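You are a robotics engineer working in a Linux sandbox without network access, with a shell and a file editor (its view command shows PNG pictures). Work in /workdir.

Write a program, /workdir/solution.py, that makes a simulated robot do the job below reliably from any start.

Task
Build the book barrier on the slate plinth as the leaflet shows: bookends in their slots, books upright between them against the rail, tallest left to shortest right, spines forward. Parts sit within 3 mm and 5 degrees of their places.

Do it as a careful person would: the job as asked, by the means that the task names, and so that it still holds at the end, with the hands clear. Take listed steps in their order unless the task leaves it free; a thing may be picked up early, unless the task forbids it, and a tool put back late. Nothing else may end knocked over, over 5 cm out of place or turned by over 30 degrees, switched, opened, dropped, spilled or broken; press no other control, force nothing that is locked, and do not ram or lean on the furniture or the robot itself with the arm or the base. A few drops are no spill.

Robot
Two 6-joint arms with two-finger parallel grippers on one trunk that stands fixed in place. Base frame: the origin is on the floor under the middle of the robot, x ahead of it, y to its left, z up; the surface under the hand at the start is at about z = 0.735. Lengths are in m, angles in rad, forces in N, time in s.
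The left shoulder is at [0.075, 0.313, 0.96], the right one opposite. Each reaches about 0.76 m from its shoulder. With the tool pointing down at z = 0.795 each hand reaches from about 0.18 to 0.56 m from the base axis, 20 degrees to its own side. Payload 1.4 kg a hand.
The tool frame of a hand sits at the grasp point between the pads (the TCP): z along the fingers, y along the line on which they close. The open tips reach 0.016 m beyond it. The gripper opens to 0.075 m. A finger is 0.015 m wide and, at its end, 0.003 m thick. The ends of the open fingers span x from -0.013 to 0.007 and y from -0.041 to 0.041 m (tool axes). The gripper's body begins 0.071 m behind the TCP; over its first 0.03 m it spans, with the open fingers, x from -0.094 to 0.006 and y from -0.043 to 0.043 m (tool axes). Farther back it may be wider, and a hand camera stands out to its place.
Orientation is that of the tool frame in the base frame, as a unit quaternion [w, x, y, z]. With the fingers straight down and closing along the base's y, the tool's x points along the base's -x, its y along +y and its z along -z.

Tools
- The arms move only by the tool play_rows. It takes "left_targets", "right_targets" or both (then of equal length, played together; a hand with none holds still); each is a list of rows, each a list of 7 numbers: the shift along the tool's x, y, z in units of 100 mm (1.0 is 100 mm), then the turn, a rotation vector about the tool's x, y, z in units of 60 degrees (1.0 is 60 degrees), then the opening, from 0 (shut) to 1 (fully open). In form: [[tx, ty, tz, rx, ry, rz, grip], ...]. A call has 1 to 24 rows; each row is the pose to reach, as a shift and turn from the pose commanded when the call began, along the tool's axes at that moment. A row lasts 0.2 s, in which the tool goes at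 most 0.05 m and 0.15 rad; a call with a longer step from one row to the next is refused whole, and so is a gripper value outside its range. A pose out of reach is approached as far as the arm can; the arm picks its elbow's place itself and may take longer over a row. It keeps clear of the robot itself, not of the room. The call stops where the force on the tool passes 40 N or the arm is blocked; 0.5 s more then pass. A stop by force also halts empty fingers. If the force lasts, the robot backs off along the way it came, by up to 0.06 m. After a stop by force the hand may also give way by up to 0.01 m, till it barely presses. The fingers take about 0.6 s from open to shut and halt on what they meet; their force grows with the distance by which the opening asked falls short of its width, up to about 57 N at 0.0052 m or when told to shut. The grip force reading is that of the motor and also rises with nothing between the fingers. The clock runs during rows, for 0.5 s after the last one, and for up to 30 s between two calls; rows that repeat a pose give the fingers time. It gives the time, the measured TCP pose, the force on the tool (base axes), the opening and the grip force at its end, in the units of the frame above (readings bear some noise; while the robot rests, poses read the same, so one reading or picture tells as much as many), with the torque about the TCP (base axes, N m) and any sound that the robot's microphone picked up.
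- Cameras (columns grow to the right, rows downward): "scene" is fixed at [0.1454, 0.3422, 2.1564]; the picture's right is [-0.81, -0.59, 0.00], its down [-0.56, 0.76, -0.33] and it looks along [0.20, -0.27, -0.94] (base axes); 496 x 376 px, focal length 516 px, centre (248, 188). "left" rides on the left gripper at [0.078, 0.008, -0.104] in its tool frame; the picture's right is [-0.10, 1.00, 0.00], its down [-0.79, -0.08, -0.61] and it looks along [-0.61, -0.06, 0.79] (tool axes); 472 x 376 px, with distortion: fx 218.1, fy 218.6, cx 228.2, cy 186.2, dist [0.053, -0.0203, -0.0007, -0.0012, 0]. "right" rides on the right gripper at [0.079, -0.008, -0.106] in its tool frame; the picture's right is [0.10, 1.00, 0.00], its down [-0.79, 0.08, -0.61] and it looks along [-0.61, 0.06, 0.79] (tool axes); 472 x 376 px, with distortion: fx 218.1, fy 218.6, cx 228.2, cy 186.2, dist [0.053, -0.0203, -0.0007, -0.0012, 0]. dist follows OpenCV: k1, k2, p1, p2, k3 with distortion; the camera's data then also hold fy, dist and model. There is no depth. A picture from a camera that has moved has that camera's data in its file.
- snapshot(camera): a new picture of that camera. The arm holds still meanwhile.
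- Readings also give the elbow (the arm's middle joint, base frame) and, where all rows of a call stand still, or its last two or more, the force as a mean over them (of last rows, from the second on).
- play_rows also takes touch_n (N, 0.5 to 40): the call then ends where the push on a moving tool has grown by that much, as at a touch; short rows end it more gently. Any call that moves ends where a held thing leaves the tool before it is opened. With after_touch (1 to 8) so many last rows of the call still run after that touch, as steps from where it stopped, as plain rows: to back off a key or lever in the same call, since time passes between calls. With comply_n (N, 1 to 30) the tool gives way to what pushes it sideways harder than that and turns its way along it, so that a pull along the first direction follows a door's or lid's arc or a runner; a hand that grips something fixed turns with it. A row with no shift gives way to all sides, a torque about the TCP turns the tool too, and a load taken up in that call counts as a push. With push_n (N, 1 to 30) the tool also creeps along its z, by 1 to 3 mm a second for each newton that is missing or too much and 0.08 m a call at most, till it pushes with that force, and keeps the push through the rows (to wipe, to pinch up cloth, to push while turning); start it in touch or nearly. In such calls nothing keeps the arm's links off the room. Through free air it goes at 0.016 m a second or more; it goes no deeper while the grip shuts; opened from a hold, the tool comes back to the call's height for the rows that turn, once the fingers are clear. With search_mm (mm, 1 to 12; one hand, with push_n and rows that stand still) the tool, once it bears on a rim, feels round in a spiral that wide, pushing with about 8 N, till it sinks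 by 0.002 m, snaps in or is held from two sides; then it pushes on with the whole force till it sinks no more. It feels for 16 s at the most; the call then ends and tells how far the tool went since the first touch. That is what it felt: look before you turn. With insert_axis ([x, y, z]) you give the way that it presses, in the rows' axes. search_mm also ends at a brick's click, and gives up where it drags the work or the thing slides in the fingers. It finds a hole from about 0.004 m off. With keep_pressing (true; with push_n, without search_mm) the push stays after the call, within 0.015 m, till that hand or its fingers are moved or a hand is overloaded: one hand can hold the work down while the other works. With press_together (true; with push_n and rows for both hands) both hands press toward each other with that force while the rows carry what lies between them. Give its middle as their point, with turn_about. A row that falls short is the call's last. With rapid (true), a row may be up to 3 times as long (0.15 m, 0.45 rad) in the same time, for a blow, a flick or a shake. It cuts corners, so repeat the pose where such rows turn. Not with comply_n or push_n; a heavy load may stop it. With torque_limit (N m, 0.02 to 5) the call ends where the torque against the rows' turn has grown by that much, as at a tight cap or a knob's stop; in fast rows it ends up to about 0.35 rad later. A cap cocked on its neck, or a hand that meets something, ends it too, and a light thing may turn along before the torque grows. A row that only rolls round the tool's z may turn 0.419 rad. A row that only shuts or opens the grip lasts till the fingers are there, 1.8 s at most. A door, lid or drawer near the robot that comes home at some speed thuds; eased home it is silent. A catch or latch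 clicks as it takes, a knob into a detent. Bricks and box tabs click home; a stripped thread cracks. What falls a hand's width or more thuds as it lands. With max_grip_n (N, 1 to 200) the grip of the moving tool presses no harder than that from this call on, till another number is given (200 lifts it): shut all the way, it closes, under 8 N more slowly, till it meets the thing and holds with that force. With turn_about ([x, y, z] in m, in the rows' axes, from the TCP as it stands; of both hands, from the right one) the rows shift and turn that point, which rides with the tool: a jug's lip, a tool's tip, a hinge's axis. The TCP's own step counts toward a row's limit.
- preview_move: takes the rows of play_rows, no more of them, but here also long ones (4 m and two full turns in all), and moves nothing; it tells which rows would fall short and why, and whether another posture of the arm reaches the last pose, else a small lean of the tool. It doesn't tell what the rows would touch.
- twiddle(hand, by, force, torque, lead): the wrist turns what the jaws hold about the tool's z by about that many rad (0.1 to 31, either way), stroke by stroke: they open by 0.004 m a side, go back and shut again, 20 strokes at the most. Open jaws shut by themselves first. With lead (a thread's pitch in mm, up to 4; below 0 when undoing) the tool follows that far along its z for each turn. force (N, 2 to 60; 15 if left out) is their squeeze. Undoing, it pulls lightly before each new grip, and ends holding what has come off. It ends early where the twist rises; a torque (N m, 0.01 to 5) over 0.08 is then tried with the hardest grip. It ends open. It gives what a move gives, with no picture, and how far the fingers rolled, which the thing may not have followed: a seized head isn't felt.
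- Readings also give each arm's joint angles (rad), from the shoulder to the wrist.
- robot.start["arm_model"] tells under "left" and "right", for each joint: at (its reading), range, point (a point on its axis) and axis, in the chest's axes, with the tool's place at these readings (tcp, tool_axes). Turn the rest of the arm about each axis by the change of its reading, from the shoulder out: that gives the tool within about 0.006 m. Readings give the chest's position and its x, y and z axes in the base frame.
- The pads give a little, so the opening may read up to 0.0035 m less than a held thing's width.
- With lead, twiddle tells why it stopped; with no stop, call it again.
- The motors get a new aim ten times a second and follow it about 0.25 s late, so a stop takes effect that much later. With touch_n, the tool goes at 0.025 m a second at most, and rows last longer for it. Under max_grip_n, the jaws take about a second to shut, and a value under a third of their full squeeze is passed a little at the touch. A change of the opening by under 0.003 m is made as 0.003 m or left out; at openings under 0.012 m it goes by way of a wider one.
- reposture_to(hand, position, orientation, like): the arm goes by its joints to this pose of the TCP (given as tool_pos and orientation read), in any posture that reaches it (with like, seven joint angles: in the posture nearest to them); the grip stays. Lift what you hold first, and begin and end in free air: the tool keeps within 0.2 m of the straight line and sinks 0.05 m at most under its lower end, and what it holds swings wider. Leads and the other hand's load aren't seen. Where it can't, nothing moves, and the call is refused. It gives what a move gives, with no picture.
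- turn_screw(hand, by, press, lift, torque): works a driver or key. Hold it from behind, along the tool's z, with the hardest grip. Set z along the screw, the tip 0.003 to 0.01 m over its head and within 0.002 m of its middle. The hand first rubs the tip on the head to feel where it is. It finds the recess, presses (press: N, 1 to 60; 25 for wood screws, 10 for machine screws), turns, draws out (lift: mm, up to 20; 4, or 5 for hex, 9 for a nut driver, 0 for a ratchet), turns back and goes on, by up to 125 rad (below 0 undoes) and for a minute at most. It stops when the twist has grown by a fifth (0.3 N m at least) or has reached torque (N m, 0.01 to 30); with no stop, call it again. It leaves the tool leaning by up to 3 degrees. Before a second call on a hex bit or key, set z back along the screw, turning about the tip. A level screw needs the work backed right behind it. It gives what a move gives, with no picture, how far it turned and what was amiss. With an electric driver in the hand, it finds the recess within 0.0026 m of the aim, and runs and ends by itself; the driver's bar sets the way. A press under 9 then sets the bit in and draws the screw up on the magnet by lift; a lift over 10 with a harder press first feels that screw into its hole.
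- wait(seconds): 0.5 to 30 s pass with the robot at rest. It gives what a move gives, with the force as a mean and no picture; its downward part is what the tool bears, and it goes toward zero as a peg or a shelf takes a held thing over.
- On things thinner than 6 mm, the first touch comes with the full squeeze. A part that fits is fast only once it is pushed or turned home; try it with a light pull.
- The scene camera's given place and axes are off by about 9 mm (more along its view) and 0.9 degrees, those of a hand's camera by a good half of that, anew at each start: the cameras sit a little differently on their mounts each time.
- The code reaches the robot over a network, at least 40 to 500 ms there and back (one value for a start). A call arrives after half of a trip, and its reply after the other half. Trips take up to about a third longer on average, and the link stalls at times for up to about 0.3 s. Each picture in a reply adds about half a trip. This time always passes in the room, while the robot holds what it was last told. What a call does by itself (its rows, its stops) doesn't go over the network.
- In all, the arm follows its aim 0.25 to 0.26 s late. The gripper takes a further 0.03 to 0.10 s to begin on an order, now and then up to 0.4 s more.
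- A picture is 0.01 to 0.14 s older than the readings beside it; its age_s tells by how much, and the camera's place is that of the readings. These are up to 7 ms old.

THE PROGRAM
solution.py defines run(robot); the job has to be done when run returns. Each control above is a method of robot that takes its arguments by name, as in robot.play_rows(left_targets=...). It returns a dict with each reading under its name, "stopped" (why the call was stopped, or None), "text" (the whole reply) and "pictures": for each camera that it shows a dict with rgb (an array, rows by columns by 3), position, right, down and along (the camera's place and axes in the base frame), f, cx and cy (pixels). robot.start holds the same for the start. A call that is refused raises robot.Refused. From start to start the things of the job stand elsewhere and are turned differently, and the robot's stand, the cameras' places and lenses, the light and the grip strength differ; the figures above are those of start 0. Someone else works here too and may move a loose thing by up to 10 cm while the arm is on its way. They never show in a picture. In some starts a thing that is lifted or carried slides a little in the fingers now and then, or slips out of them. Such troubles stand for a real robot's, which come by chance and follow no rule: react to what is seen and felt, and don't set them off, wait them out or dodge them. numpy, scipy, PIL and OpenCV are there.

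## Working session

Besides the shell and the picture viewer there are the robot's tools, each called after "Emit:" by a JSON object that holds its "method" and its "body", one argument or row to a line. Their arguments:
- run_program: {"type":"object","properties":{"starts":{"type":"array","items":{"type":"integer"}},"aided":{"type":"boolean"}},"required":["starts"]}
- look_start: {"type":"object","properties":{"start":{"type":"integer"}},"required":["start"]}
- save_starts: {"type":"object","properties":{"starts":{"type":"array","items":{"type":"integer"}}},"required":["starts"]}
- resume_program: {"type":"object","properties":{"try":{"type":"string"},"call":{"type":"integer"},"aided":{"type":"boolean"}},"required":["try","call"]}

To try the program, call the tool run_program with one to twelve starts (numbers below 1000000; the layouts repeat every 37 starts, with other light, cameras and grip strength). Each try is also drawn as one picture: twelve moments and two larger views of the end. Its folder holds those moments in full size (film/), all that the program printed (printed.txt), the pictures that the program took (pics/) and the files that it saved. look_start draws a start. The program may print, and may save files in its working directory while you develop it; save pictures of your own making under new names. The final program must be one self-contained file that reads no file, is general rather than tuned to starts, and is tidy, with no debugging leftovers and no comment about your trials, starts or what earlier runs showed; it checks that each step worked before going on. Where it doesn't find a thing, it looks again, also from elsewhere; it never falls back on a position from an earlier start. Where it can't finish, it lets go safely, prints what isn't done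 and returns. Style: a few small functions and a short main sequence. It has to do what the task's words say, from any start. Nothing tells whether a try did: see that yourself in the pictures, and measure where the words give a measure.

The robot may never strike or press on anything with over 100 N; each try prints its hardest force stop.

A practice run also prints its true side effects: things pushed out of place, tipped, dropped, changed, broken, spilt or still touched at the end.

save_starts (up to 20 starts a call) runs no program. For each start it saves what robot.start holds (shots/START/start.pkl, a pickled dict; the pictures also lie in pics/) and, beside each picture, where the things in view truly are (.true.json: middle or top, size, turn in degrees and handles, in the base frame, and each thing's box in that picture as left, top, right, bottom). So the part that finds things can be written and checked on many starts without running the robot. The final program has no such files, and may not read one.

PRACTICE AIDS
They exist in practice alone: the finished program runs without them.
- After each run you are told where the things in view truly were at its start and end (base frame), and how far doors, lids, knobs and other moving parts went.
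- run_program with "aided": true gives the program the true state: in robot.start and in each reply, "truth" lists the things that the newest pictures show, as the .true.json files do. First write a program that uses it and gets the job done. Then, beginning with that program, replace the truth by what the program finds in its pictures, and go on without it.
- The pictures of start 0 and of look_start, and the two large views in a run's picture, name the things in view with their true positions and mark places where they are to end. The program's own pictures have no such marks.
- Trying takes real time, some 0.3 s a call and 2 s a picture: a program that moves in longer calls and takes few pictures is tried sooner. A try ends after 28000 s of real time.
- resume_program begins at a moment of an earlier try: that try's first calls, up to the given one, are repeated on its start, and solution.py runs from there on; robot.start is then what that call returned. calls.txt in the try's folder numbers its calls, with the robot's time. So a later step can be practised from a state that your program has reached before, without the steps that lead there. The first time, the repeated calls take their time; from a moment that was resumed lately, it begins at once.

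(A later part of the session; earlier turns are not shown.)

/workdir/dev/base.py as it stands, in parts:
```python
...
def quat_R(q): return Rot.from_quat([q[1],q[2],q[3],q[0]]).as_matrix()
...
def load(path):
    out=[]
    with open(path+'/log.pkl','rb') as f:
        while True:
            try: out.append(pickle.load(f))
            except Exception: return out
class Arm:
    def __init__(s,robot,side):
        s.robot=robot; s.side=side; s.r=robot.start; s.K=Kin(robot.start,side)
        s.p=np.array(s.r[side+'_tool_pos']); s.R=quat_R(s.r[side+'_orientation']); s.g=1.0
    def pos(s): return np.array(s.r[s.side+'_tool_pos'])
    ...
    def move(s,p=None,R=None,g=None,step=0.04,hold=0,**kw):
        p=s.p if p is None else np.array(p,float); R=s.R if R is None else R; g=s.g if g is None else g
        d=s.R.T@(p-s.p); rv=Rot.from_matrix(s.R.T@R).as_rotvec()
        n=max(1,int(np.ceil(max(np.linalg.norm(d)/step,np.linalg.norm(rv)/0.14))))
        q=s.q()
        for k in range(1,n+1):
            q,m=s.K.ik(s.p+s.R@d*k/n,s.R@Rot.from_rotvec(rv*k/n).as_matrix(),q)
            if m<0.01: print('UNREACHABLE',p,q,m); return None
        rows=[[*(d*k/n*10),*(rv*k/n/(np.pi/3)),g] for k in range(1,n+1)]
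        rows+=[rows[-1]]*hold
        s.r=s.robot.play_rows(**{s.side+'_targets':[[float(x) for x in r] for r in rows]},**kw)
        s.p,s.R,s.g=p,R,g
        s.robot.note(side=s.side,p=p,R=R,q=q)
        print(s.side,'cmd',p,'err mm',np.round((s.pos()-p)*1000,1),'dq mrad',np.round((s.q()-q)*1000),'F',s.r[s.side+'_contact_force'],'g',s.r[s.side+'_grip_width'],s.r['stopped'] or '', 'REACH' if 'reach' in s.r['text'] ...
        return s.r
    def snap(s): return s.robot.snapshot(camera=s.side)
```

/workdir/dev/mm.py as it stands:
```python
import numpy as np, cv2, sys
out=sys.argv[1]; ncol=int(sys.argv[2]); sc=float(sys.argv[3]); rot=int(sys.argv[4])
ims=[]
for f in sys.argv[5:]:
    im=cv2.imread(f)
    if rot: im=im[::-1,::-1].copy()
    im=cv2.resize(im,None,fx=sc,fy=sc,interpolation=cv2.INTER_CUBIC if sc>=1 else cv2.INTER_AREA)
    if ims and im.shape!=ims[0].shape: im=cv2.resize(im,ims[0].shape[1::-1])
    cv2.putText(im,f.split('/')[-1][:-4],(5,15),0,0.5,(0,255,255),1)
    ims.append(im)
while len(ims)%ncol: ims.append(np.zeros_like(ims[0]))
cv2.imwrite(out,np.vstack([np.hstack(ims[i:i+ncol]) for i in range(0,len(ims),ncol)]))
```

```bash
cd /workdir && head -40 runs/006_start0/printed.txt; python3 dev/mm.py view/a.png 4 1 1 $(ls runs/006_start0/pics/*_left.png | sed -n '2,10p;21,24p;26,28p')
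```

```text
left cmd [0.3   0.294 1.02 ] err mm [ 0.  -0.   0.5] dq mrad [-0. -0. -3.  3. -2. -0.] F [1.3, 0.3, 0.5] g 0.075  
left cmd [0.42  0.294 1.02 ] err mm [-0.6 -0.   2.3] dq mrad [ 0. -1. -7.  9.  3.  3.] F [-0.4, 0.1, -0.2] g 0.075  
left cmd [0.55  0.284 1.   ] err mm [-0.3  1.5  3.8] dq mrad [ -4.  -1. -13.  10.  -2.  -6.] F [2.4, 0.3, 0.6] g 0.075  
left cmd [0.33  0.134 1.   ] err mm [ 1.4 -0.3 -1.4] dq mrad [-3.  5. -1. -4. -3. -7.] F [0.9, -0.8, 1.0] g 0.075  
left cmd [0.36  0.014 0.95 ] err mm [-0.8 -1.1 -0.1] dq mrad [ 6. -3.  1. -3.  4.  4.] F [-2.6, 3.0, -1.6] g 0.075  
left cmd [0.4   0.014 0.87 ] err mm [0.4 0.  1.3] dq mrad [ 1. -1. -6.  6.  6.  4.] F [-1.4, 1.0, -0.4] g 0.075  
left cmd [0.44  0.074 0.83 ] err mm [ 1.3 -0.3  0. ] dq mrad [ -1.  -4.   6. -10.   3.   6.] F [-1.6, 1.4, 0.2] g 0.075  
left cmd [ 0.42  -0.026  0.83 ] err mm [ 0.6 -1.2  1.8] dq mrad [ -1.   3. -13.   5.  -4.  -2.] F [-2.0, 1.6, 0.2] g 0.075  
left cmd [0.38  0.014 0.87 ] err mm [ 1.1 -1.4 -2.3] dq mrad [ -3.  11. -13.   7.  -5.   3.] F [-0.4, -1.0, 0.4] g 0.075  
left cmd [0.38  0.054 0.87 ] err mm [ 3.3 -1.3 -0.3] dq mrad [ -3.  13. -19.   9.  -1.  -1.] F [0.6, -1.8, -1.3] g 0.075  
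left cmd [0.38  0.014 0.87 ] err mm [ 3.1 -0.7  0.3] dq mrad [ -8.   6.  -9.  -2. -10. -11.] F [0.1, 1.2, -1.3] g 0.075  
left cmd [ 0.38  -0.026  0.87 ] err mm [ 2.6 -0.2 -0.2] dq mrad [ -8.   3.  -2.  -9. -12. -13.] F [0.2, 1.2, -0.2] g 0.075  
left cmd [0.38  0.014 0.87 ] err mm [ 1.5 -2.5 -4.5] dq mrad [  1.  21. -13.  -2.  -0.  -2.] F [1.4, -2.2, -0.3] g 0.075  
left cmd [0.38  0.014 0.87 ] err mm [ 2.  -0.8  0.3] dq mrad [-2.  2. -3. -7. -1. -4.] F [0.0, 0.4, 0.0] g 0.075  
left cmd [0.38  0.014 0.87 ] err mm [ 0.1 -2.1 -3.1] dq mrad [  6.  16. -13.   5.   9.   5.] F [0.8, -0.3, -0.4] g 0.075  
left cmd [0.38  0.014 0.87 ] err mm [ 0.5 -0.1  1.2] dq mrad [-2. -7.  5. -5. -4.  5.] F [0.1, 1.1, 0.6] g 0.075  
left cmd [0.38  0.014 0.87 ] err mm [-1.  -0.6 -2.7] dq mrad [ 6.  9. -4.  3.  9.  0.] F [0.7, -0.1, -0.6] g 0.075  
left cmd [0.38  0.014 0.87 ] err mm [-0.5 -0.5 -2. ] dq mrad [ 4.  6. -1. -3.  6. -8.] F [0.4, -0.3, 0.4] g 0.075  
left cmd [0.38  0.014 0.87 ] err mm [0.6 0.8 0.6] dq mrad [-5. -8.  8. -9. -7.  2.] F [-0.9, 0.6, -0.5] g 0.038  
left cmd [0.32  0.014 0.85 ] err mm [ 0.8  0.1 -1.9] dq mrad [-2. 10. -8.  7. -2.  0.] F [0.6, -1.2, -1.7] g 0.0  
left cmd [0.3   0.144 0.85 ] err mm [-0.5 -2.1 -2.3] dq mrad [12. 19. -7. -1.  9. 12.] F [1.1, -1.3, -1.0] g 0.0445  
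left cmd [0.31  0.274 0.85 ] err mm [  -9.6 -127.2   -2.7] dq mrad [ 628.  296. -216.   89.  416.  506.] F [0.2, -0.3, -0.3] g 0.0445  REACH
left cmd [0.31  0.394 0.85 ] err mm [ -10.4 -126.    -0.1] dq mrad [ 730. -189.  107.   32.  509.  533.] F [0.1, -0.8, -0.5] g 0.0445  
left cmd [0.31  0.394 1.   ] err mm [  -8.7 -126.1    0.3] dq mrad [ 728. -141.   68.   17.  507.  531.] F [-2.0, 0.1, -2.3] g 0.0745  
left cmd [0.5   0.284 1.   ] err mm [  -8.6 -123.     0.6] dq mrad [337.  70. -90.  50. 233. 240.] F [-0.7, 1.1, -0.3] g 0.0745  
left cmd [0.52  0.114 0.98 ] err mm [  -8.2 -125.5    2. ] dq mrad [ 237.  411. -722.  378.  121.  209.] F [-3.5, 3.2, -1.6] g 0.0745  
left cmd [0.58  0.164 0.9  ] err mm [ -11.3 -126.8    6.8] dq mrad [ 238.  247. -472.  335.  130.  222.] F [0.6, 1.1, 0.0] g 0.0745  
left cmd [0.52  0.114 1.   ] err mm [  -9.7 -121.2    0.9] dq mrad [ 233.  412. -725.  367.  128.  213.] F [-1.3, 0.7, -0.1] g 0.0745  
left cmd [0.3   0.364 1.02 ] err mm [  -7.2 -131.     2.2] dq mrad [580. -26.  11.  11. 200. 545.] F [0.5, -0.7, 1.3] g 0.0745  
right cmd [ 0.3   -0.266  1.02 ] err mm [ 0.9 -0.5 -2. ] dq mrad [-7.  8. -0. -1. -9. -9.] F [0.8, 0.0, -0.1] g 0.075  
right cmd [ 0.42  -0.266  1.02 ] err mm [-0.9  0.3 -1.2] dq mrad [ -2.  -8.  16. -11.  -5.  -2.] F [-1.3, 0.4, 0.5] g 0.075  
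right cmd [ 0.55  -0.256  1.   ] err mm [-0.2  0.6  1.1] dq mrad [-2. -0. -5.  4. -7. -1.] F [-3.4, -0.5, -1.3] g 0.075  
right cmd [ 0.33  -0.106  1.   ] err mm [ 0.4  0.5 -1.5] dq mrad [ 0.  0.  6. -8. -2.  1.] F [2.5, 2.5, 1.6] g 0.075  
right cmd [0.36  0.014 0.95 ] err mm [-0.6  0.  -0.8] dq mrad [ 2. -3.  7. -4.  6.  1.] F [-0.9, -1.1, -1.0] g 0.075  
right cmd [0.4   0.014 0.87 ] err mm [-0.7  0.3  2.3] dq mrad [ 4. -2. -8. 10.  8.  4.] F [-3.5, -3.5, -1.1] g 0.075  
right cmd [ 0.44  -0.046  0.83 ] err mm [-1.5  0.4  4.2] dq mrad [  3. -17.  12.  -1.   0.   1.] F [-1.7, -0.1, 0.0] g 0.075  
right cmd [0.42  0.054 0.83 ] err mm [1.7 1.  2. ] dq mrad [ -3.  26. -61.  30.  -7.  -6.] F [-1.2, -0.8, 0.0] g 0.075  
right cmd [0.38  0.014 0.87 ] err mm [ 0.8  0.4 -1.3] dq mrad [-2.  5. -4.  4. -6.  3.] F [-0.3, -0.3, -0.3] g 0.075  
right cmd [ 0.38  -0.026  0.87 ] err mm [-0.7  1.  -0.2] dq mrad [ 4.  4. -6.  8.  3.  5.] F [0.9, 1.0, 0.1] g 0.075  
right cmd [0.38  0.014 0.87 ] err mm [-1.1  0.9  3. ] dq mrad [ 1. -9. -1.  7. -6. -1.] F [-0.7, -0.8, -0.3] g 0.075  
```

View /workdir/view/a.png

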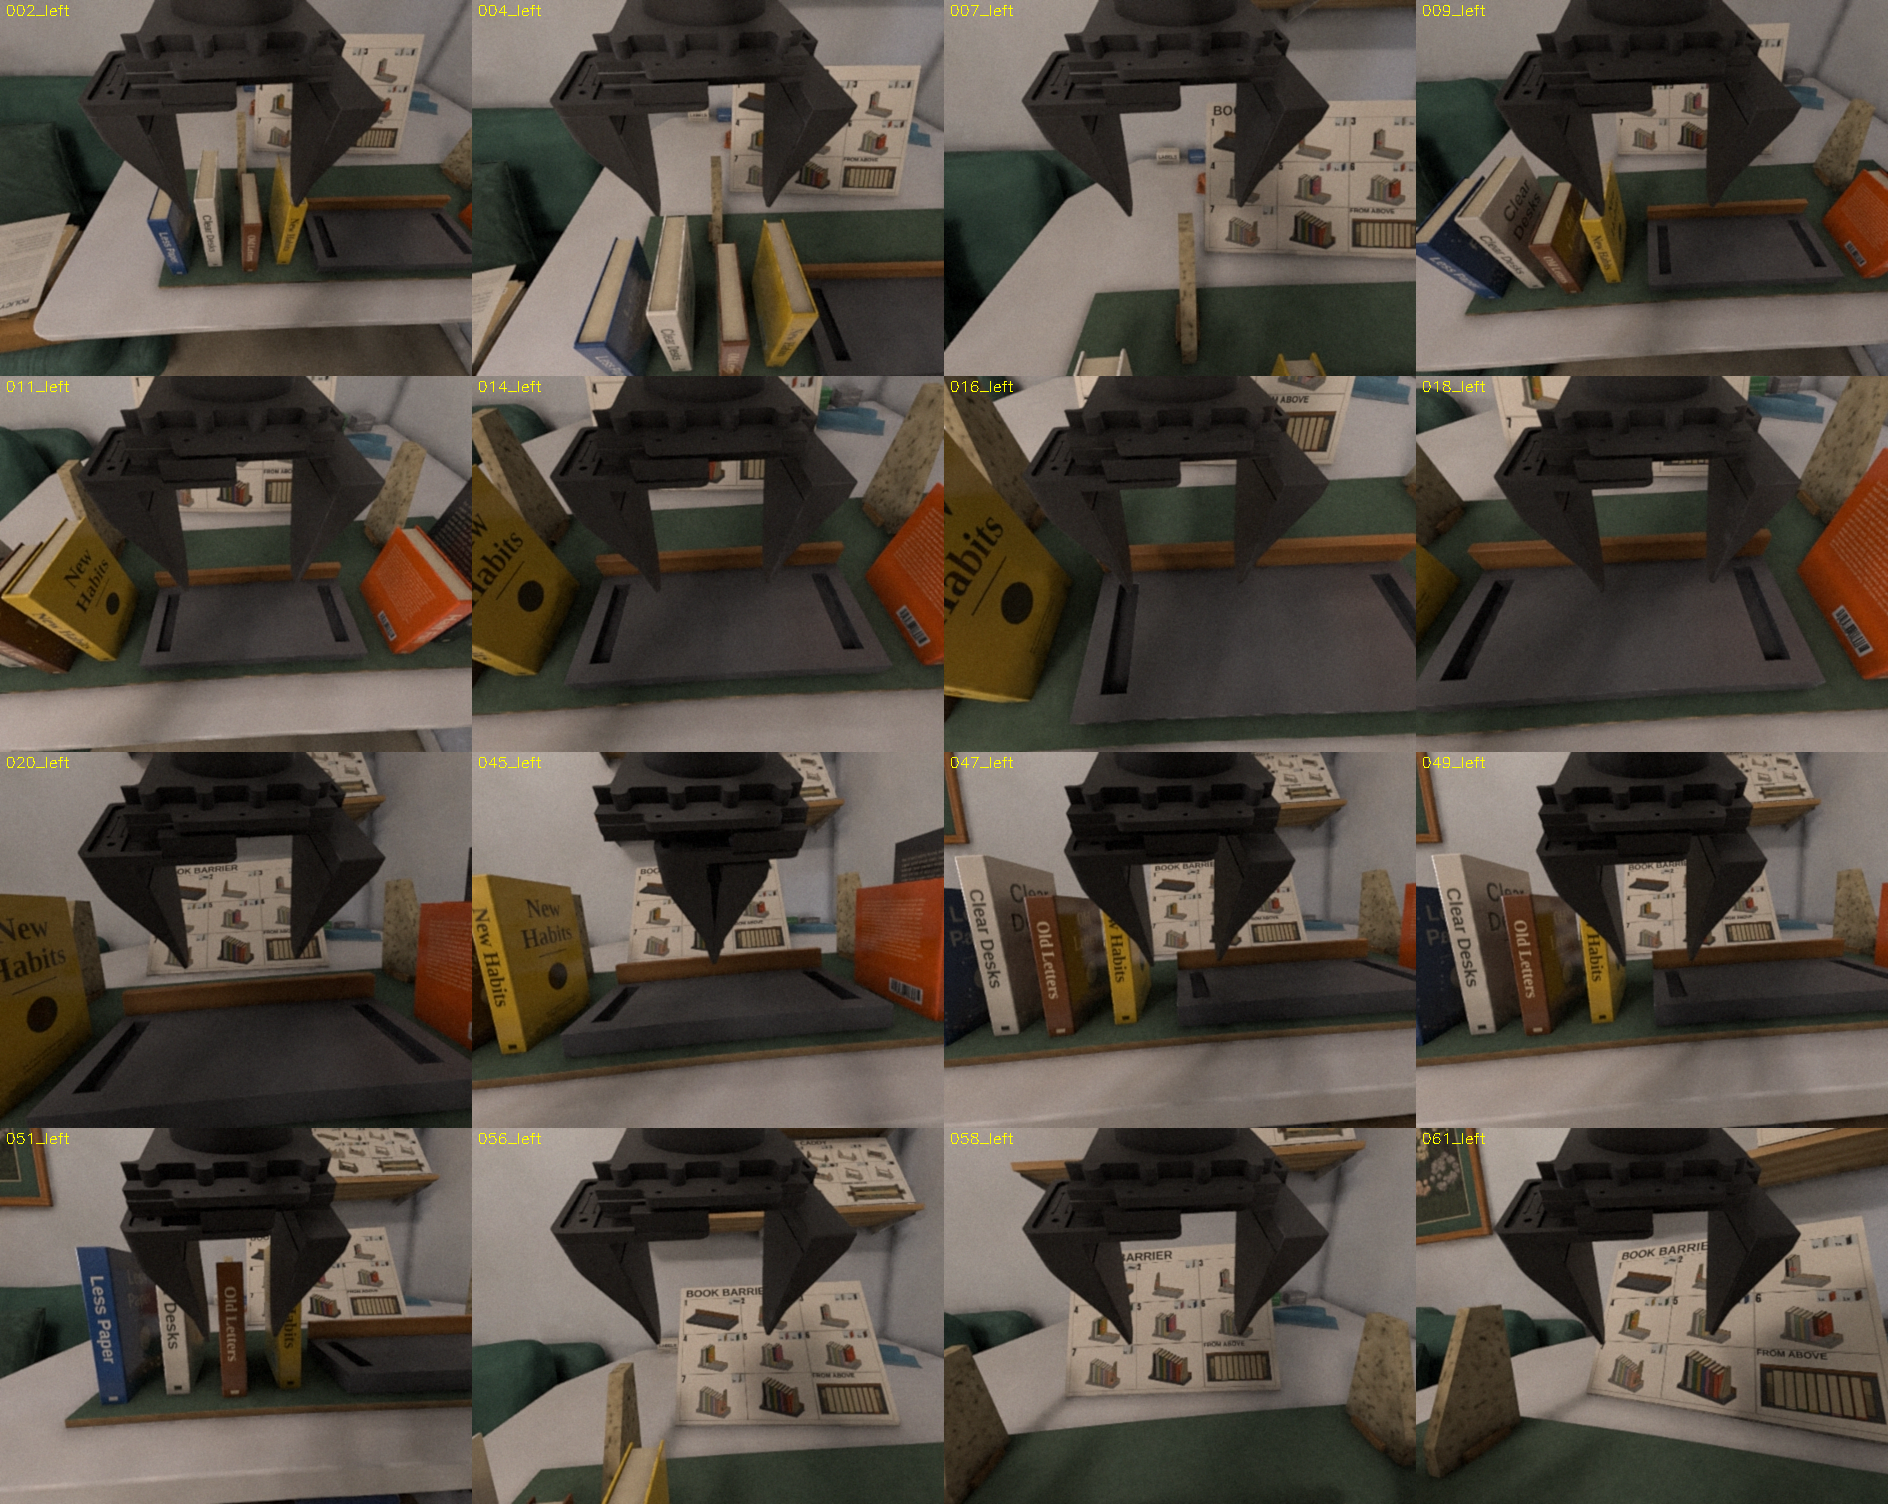

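```bash
cd /workdir && cat > /tmp/t.py <<'E'
exec(open('/workdir/dev/base.py').read())
for n,kw,r in load('runs/006_start0'):
    if r and 'reach' in r['text']: print([l for l in r['text'].split('\n') if 'reach' in l])
E
python3 /tmp/t.py; python3 dev/mm.py view/a.png 2 2 1 $(ls runs/006_start0/pics/*_right.png | tail -3) $(ls runs/006_start0/pics/*_right.png | sed -n 28p)
```

```text
["left hand out of reach, approached as far as the arm can: row 1 (row 1: the arm would meet the robot's body; short by 0.028 m and 0.0 rad)"]
['right hand out of reach, approached as far as the arm can: row 2 (row 2: the arm would meet the other arm; short by 0.024 m and 0.0 rad)']
```

View /workdir/view/a.png

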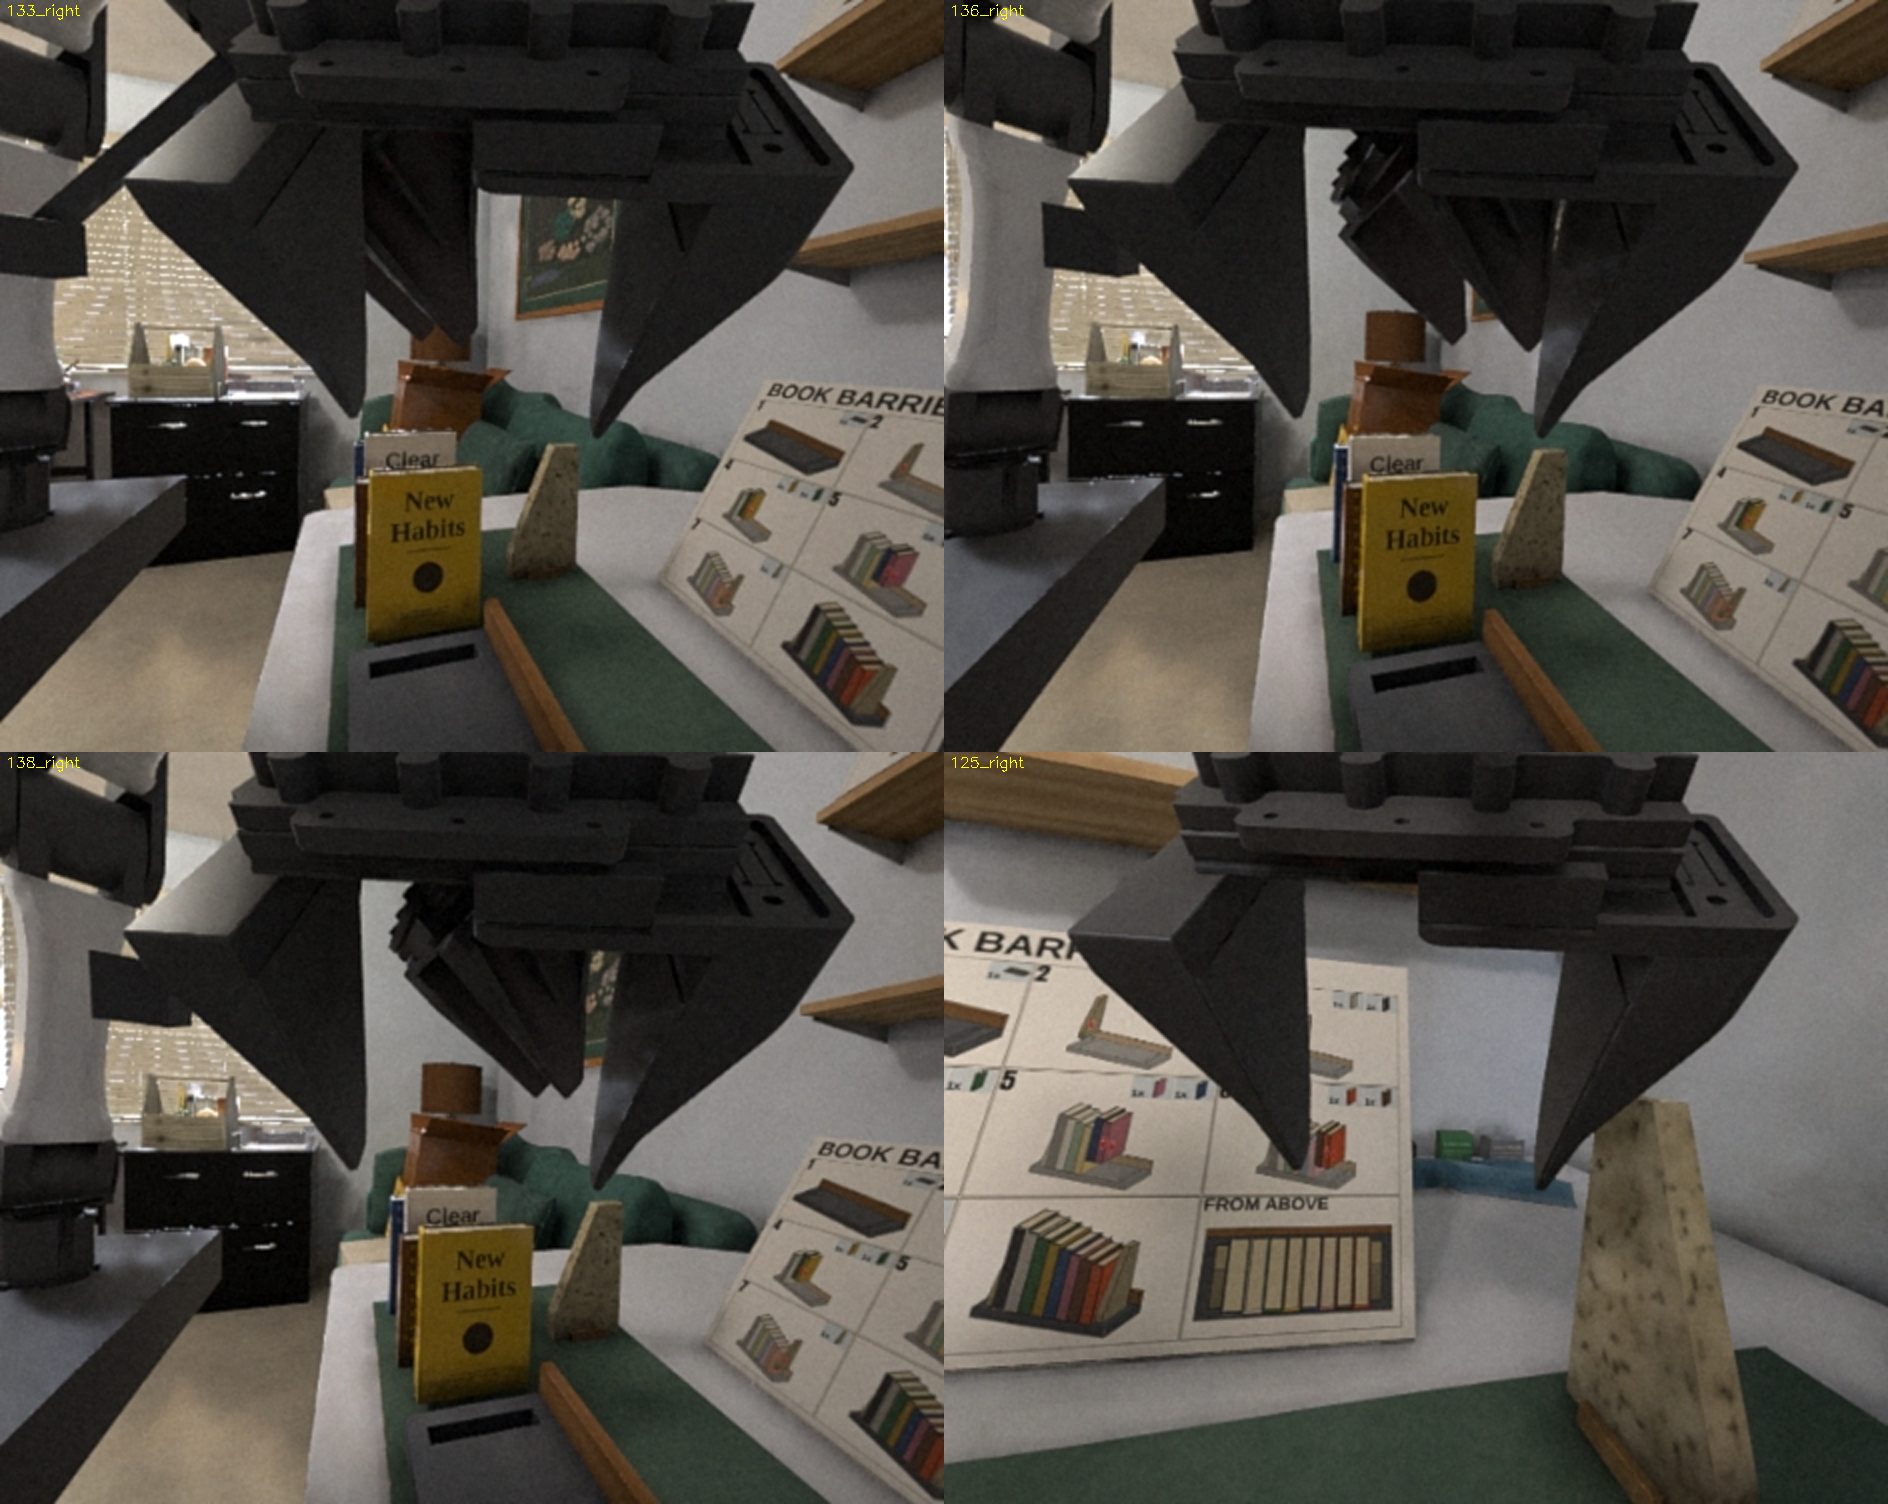

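```bash
cd /workdir && cat > dev/vis0.py <<'E'
from scipy.spatial import ConvexHull
from scipy.optimize import least_squares
def pose(p=(0,0,0),rv=(0,0,0)):
    T=np.eye(4); T[:3,:3]=cv2.Rodrigues(np.array(rv,float))[0]; T[:3,3]=p; return T
def app(T,P): return P@T[:3,:3].T+T[:3,3]
inv=np.linalg.inv
class View:
    def __init__(s,pic):
        s.rgb=pic['rgb']; s.img=np.sqrt(cv2.GaussianBlur(pic['rgb'].astype(np.float32),(0,0),0.6)+4)*16
        s.f=np.array([pic['f'],pic.get('fy',pic['f'])]); s.c=np.array([pic['cx'],pic['cy']])-0.5; s.k=np.array(pic.get('dist',[0]*5))
        s.T0=np.eye(4); s.T0[:3,:3]=Rot.from_matrix(np.array([pic['right'],pic['down'],pic['along']]).T).as_matrix(); s.T0[:3,3]=pic['position']
        s.T=s.T0.copy(); s.mask=np.ones(s.rgb.shape[:2],np.uint8)
    def proj(s,P,T=None):
        T=s.T if T is None else T
        C=(P-T[:3,3])@T[:3,:3]; z=np.maximum(C[...,2],1e-3)
        x=np.clip(C[...,0]/z,-1.6,1.6); y=np.clip(C[...,1]/z,-1.6,1.6); r=np.minimum(x*x+y*y,2.2); k=s.k
        d=1+r*(k[0]+r*(k[1]+r*k[4]))
        return np.stack([x*d+2*k[2]*x*y+k[3]*(r+2*x*x),y*d+k[2]*(r+2*y*y)+2*k[3]*x*y],-1)*s.f+s.c
    def ray(s,uv):
        K=np.array([[s.f[0],0,s.c[0]],[0,s.f[1],s.c[1]],[0,0,1]])
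        xy=cv2.undistortPointsIter(np.array(uv,float).reshape(-1,1,2),K,s.k,None,None,(3,30,1e-8)).reshape(-1,2)
        return np.c_[xy,np.ones(len(xy))]@s.T[:3,:3].T
    def on(s,uv,axis,val):
        d=s.ray(uv); o=s.T[:3,3]; return o+d*((val-o[axis])/d[:,axis])[:,None]
def views(path,side=None):
    out=[]; log=load(path); last=log[0][2]
    for n,kw,r in log[1:]:
        if r is None: continue
        if n=='snapshot':
            c=kw['camera']
            if side in (None,c):
                v=View(r['pictures'][c]); v.side=c; v.r=r if 'left_tool_pos' in r else last; out.append(v)
        if 'left_tool_pos' in r: last=r
    return out
E
cat > /tmp/t.py <<'E'
exec(open('/workdir/dev/base.py').read()); exec(open('/workdir/dev/vis0.py').read())
V=views('runs/006_start0','left')
log=load('runs/006_start0'); print([ (n,list(r.keys())) for n,k,r in log if n=='snapshot'][0])
def big(v,s=4):
    im=cv2.resize((255*(v.rgb[:,:,::-1]/255.)**0.6).astype(np.uint8),None,fx=s,fy=s,interpolation=cv2.INTER_CUBIC)
    for x in range(0,472,20): cv2.putText(im,str(x),(x*s,12),0,0.4,(0,255,255),1); cv2.line(im,(x*s+2,0),(x*s+2,5),(0,255,255))
    for y in range(0,376,20): cv2.putText(im,str(y),(8,y*s+6),0,0.4,(0,255,255),1); cv2.line(im,(0,y*s+2),(5,y*s+2),(0,255,255))
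    return im
cv2.imwrite('view/a.png',np.vstack([big(V[7])[:920],big(V[8])[:720]]))
E
python3 /tmp/t.py
```

```text
('snapshot', ['stopped', 'text', 'taken', 'truth', 'pictures'])
```

View /workdir/view/a.png

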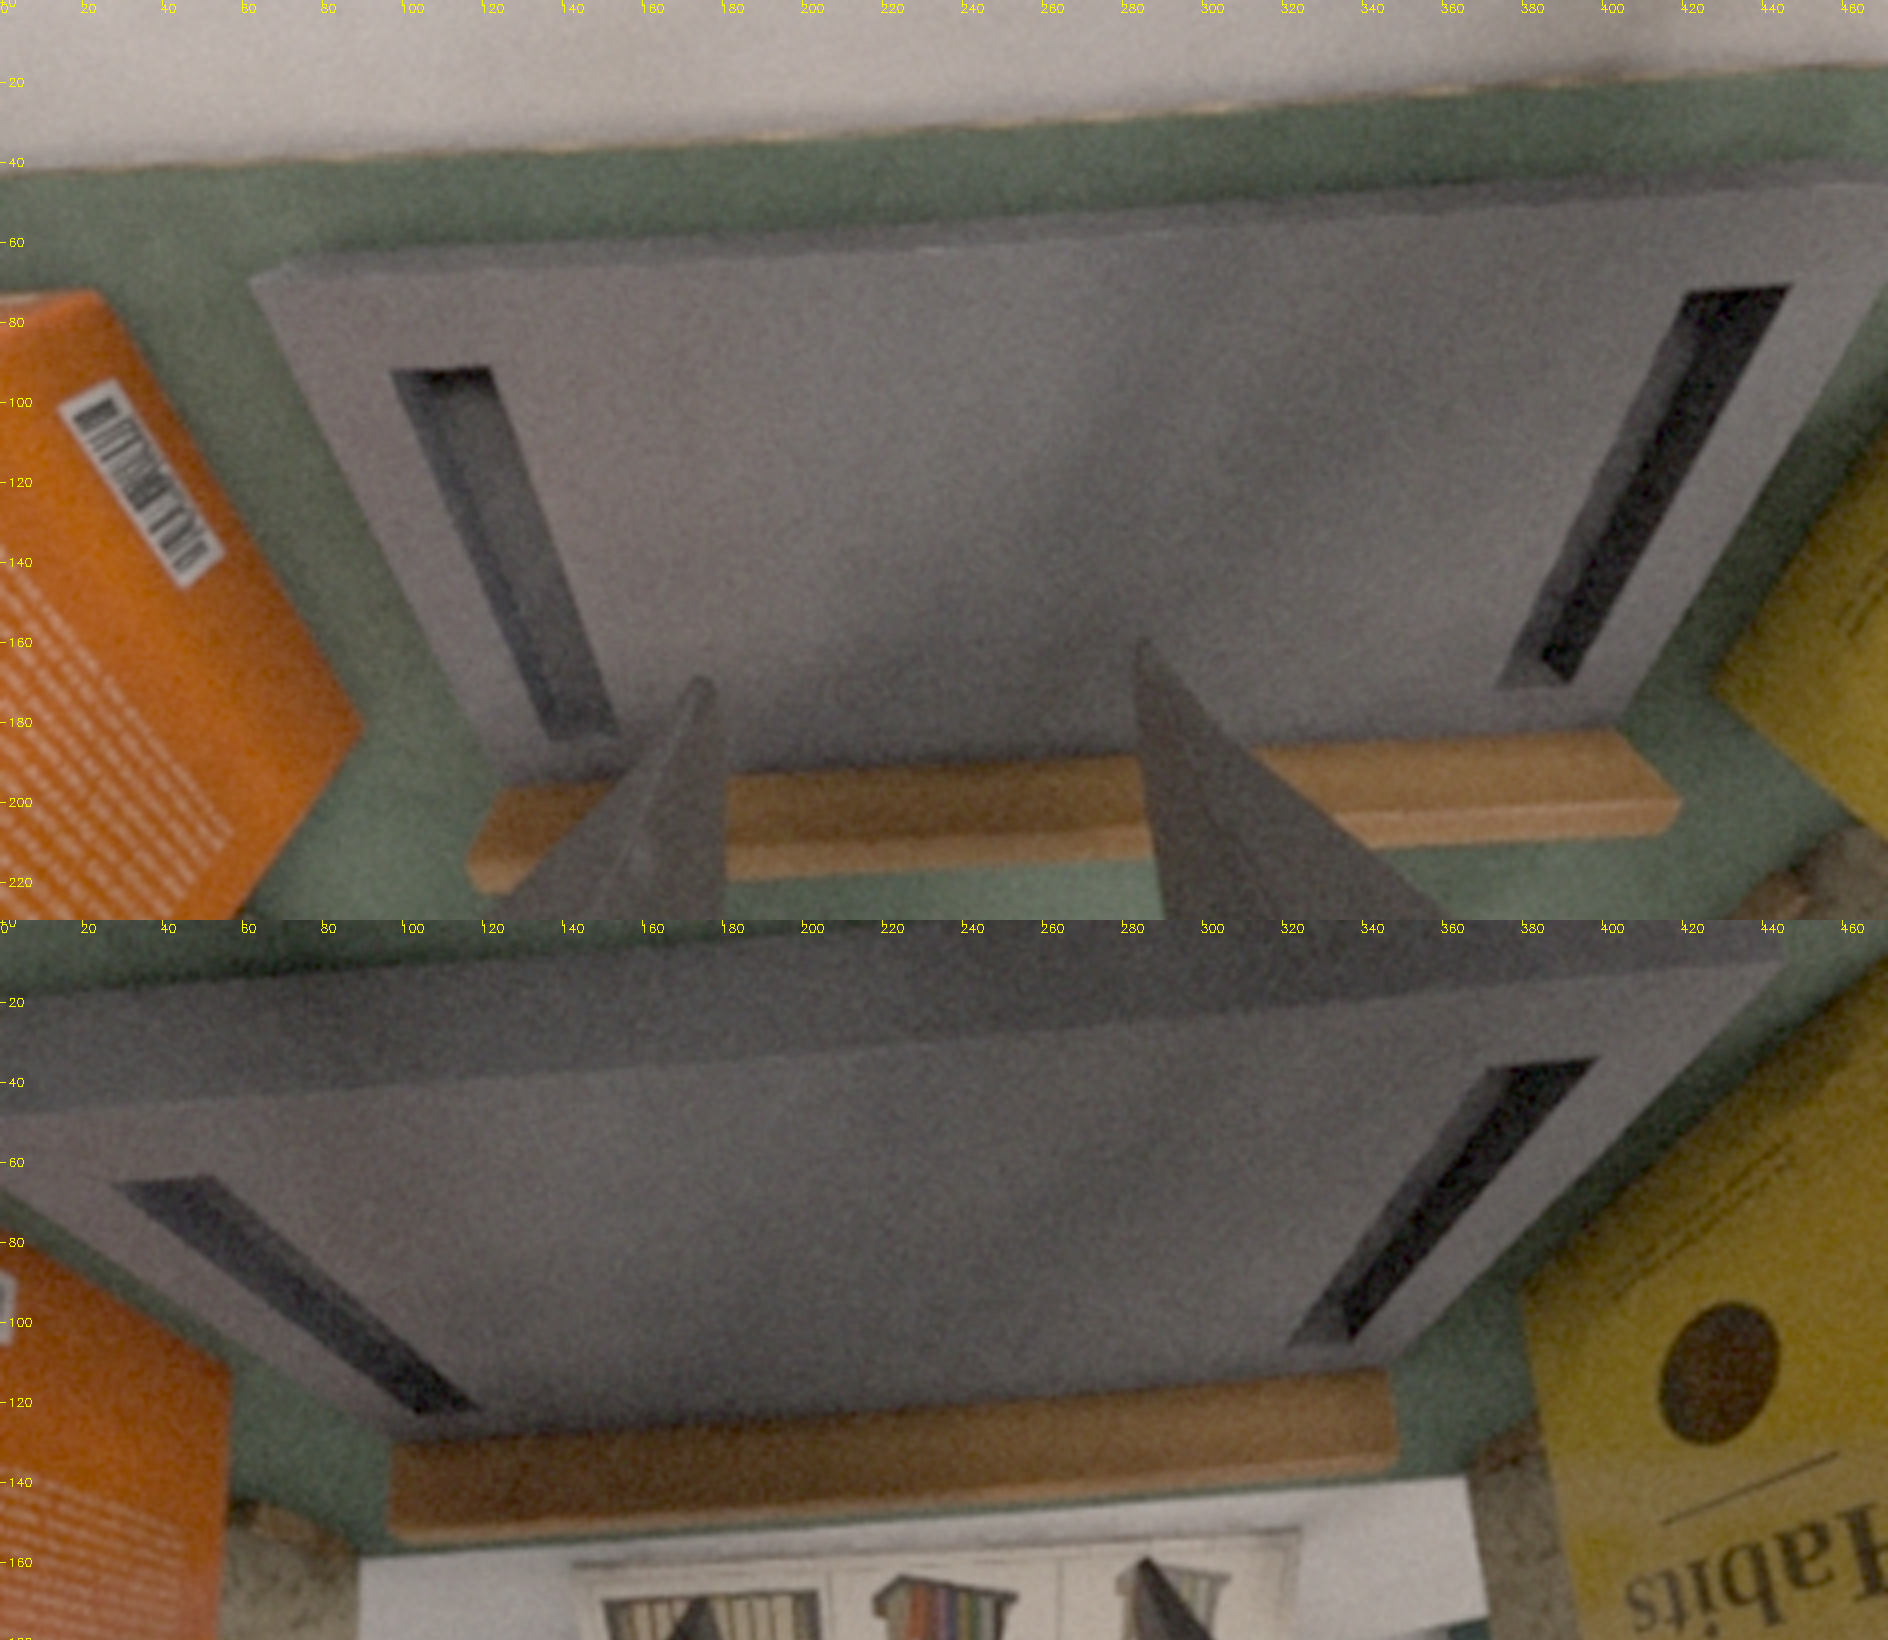

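```bash
cd /workdir && cat > /tmp/t.py <<'E'
exec(open('/workdir/dev/base.py').read()); exec(open('/workdir/dev/vis0.py').read())
V=views('runs/006_start0','left')
def pts(g):
    zt,xr,si,so,xf,xb,yr=g
    return dict(tfr=(-.066,-.146,zt),tfl=(-.066,.146,zt),bfr=(-.066,-.146,0),r0=(xf,-so,zt),r1=(xf,-si,zt),r2=(xb,-si,zt),r3=(xb,-so,zt),l0=(xf,si,zt),l1=(xf,so,zt),l2=(xb,so,zt),l3=(xb,si,zt),
     rbr=(xr,-yr,zt),rbl=(xr,yr,zt),rtr=(xr,-yr,.052),rtl=(xr,yr,.052),rkr=(.066,-yr,.052),rkl=(.066,yr,.052))
o7=dict(tfr=(250,280),r0=(391,368),r1=(492,366),r2=(620,736),r3=(548,742),l0=(1686,290),l1=(1793,284),l2=(1573,685),l3=(1497,690),rbr=(500,793),rbl=(1617,729),rtr=(465,866),rtl=(1682,797),rkr=(485,895),rkl=(1660,833),bfr=(297,257))
o8=dict(tfl=(1787,958),r0=(115,1183),r1=(212,1175),r2=(480,1410),r3=(420,1417),l0=(1487,1066),l1=(1603,1057),l2=(1350,1343),l3=(1287,1348),rbr=(392,1445),rbl=(1387,1368),rtr=(388,1528),rtl=(1400,1456))
def res(x):
    P=pts(x[12:]); out=[]
    for i,(v,o,dy) in enumerate(((V[7],o7,0),(V[8],o8,920))):
        T=v.T0.copy(); T[:3,:3]=pose(rv=x[6*i+3:6*i+6])[:3,:3]@T[:3,:3]; T[:3,3]+=x[6*i:6*i+3]
        for k,uv in o.items(): out+=list(v.proj(np.array(P[k])+[.43,.014,.744],T)-((np.array(uv)-[0,dy]+.5)/4-.5))
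    return out
s=least_squares(res,np.r_[np.zeros(12),.02,.056,.108,.128,-.045,.045,.146])
print(s.x[12:]*1000, np.std(s.fun)); print(s.x[:3]*1000,np.degrees(s.x[3:6]),s.x[6:9]*1000,np.degrees(s.x[9:12]))
E
python3 /tmp/t.py
```

```text
[ 25.1728  54.2577 109.9601 128.0669 -50.7024  38.7173 144.9974] 0.8431488343701695
[-5.4692 -1.1245 13.8249] [1.7451 2.2732 3.0068] [-9.5518  3.4702  1.6767] [-0.0993  2.3277  1.9189]
```

```bash
cd /workdir && cat > /tmp/t.py <<'E'
exec(open('/workdir/dev/base.py').read()); exec(open('/workdir/dev/vis0.py').read())
out=[]
def grid(im,s):
    im=cv2.resize((255*(im[:,:,::-1]/255.)**0.5).astype(np.uint8),None,fx=s,fy=s,interpolation=cv2.INTER_CUBIC)
    for x in range(0,472,20): cv2.putText(im,str(x+60),(x*s,12),0,0.4,(0,0,255),1); cv2.line(im,(x*s+2,0),(x*s+2,5),(0,0,255))
    for y in range(0,376,20): cv2.putText(im,str(y+140),(8,y*s+6),0,0.4,(0,0,255),1); cv2.line(im,(0,y*s+2),(5,y*s+2),(0,0,255))
    return im
for side in ('left','right'):
    V=views('runs/006_start0',side)
    A=np.array([v.rgb for v in V if v.r[side+'_grip_width']>0.074]).astype(float)
    out.append(grid(np.percentile(A,75,axis=0)[140:350,60:420],4))
    v=V[0]; Tt=np.eye(4); Tt[:3,:3]=quat_R(v.r[side+'_orientation']); Tt[:3,3]=v.r[side+'_tool_pos']
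    M=inv(Tt)@v.T0; print(M)
    print(v.proj(np.array([[0,-.0375,.016],[0,.0375,.016],[0,-.0375,0],[0,.0375,0],[.006,-.043,-.071],[.006,.043,-.071],[-.094,-.043,-.071],[-.094,.043,-.071]]),M))
cv2.imwrite('view/a.png',np.vstack(out))
E
python3 /tmp/t.py
```

```text
[[-0.0982 -0.7861 -0.6103  0.0773]
 [ 0.9952 -0.0787 -0.0588  0.0073]
 [-0.0018 -0.6131  0.79   -0.1033]
 [ 0.      0.      0.      1.    ]]
[[171.1484 172.2537]
 [286.3726 162.5621]
 [165.7305 187.3448]
 [292.2685 177.2023]
 [ 93.4936 311.0324]
 [369.2025 297.4485]
 [171.3042 386.6778]
 [319.2376 382.6411]]
[[ 0.0989 -0.7864 -0.6098  0.0797]
 [ 0.9951  0.0781  0.0607 -0.008 ]
 [-0.0001 -0.6128  0.7902 -0.1063]
 [ 0.      0.      0.      1.    ]]
[[170.7821 163.3934]
 [282.9149 172.797 ]
 [165.2733 177.6962]
 [288.0922 187.4693]
 [ 94.4684 292.0148]
 [355.1409 304.2668]
 [138.6915 377.5643]
 [282.4321 380.7713]]
```

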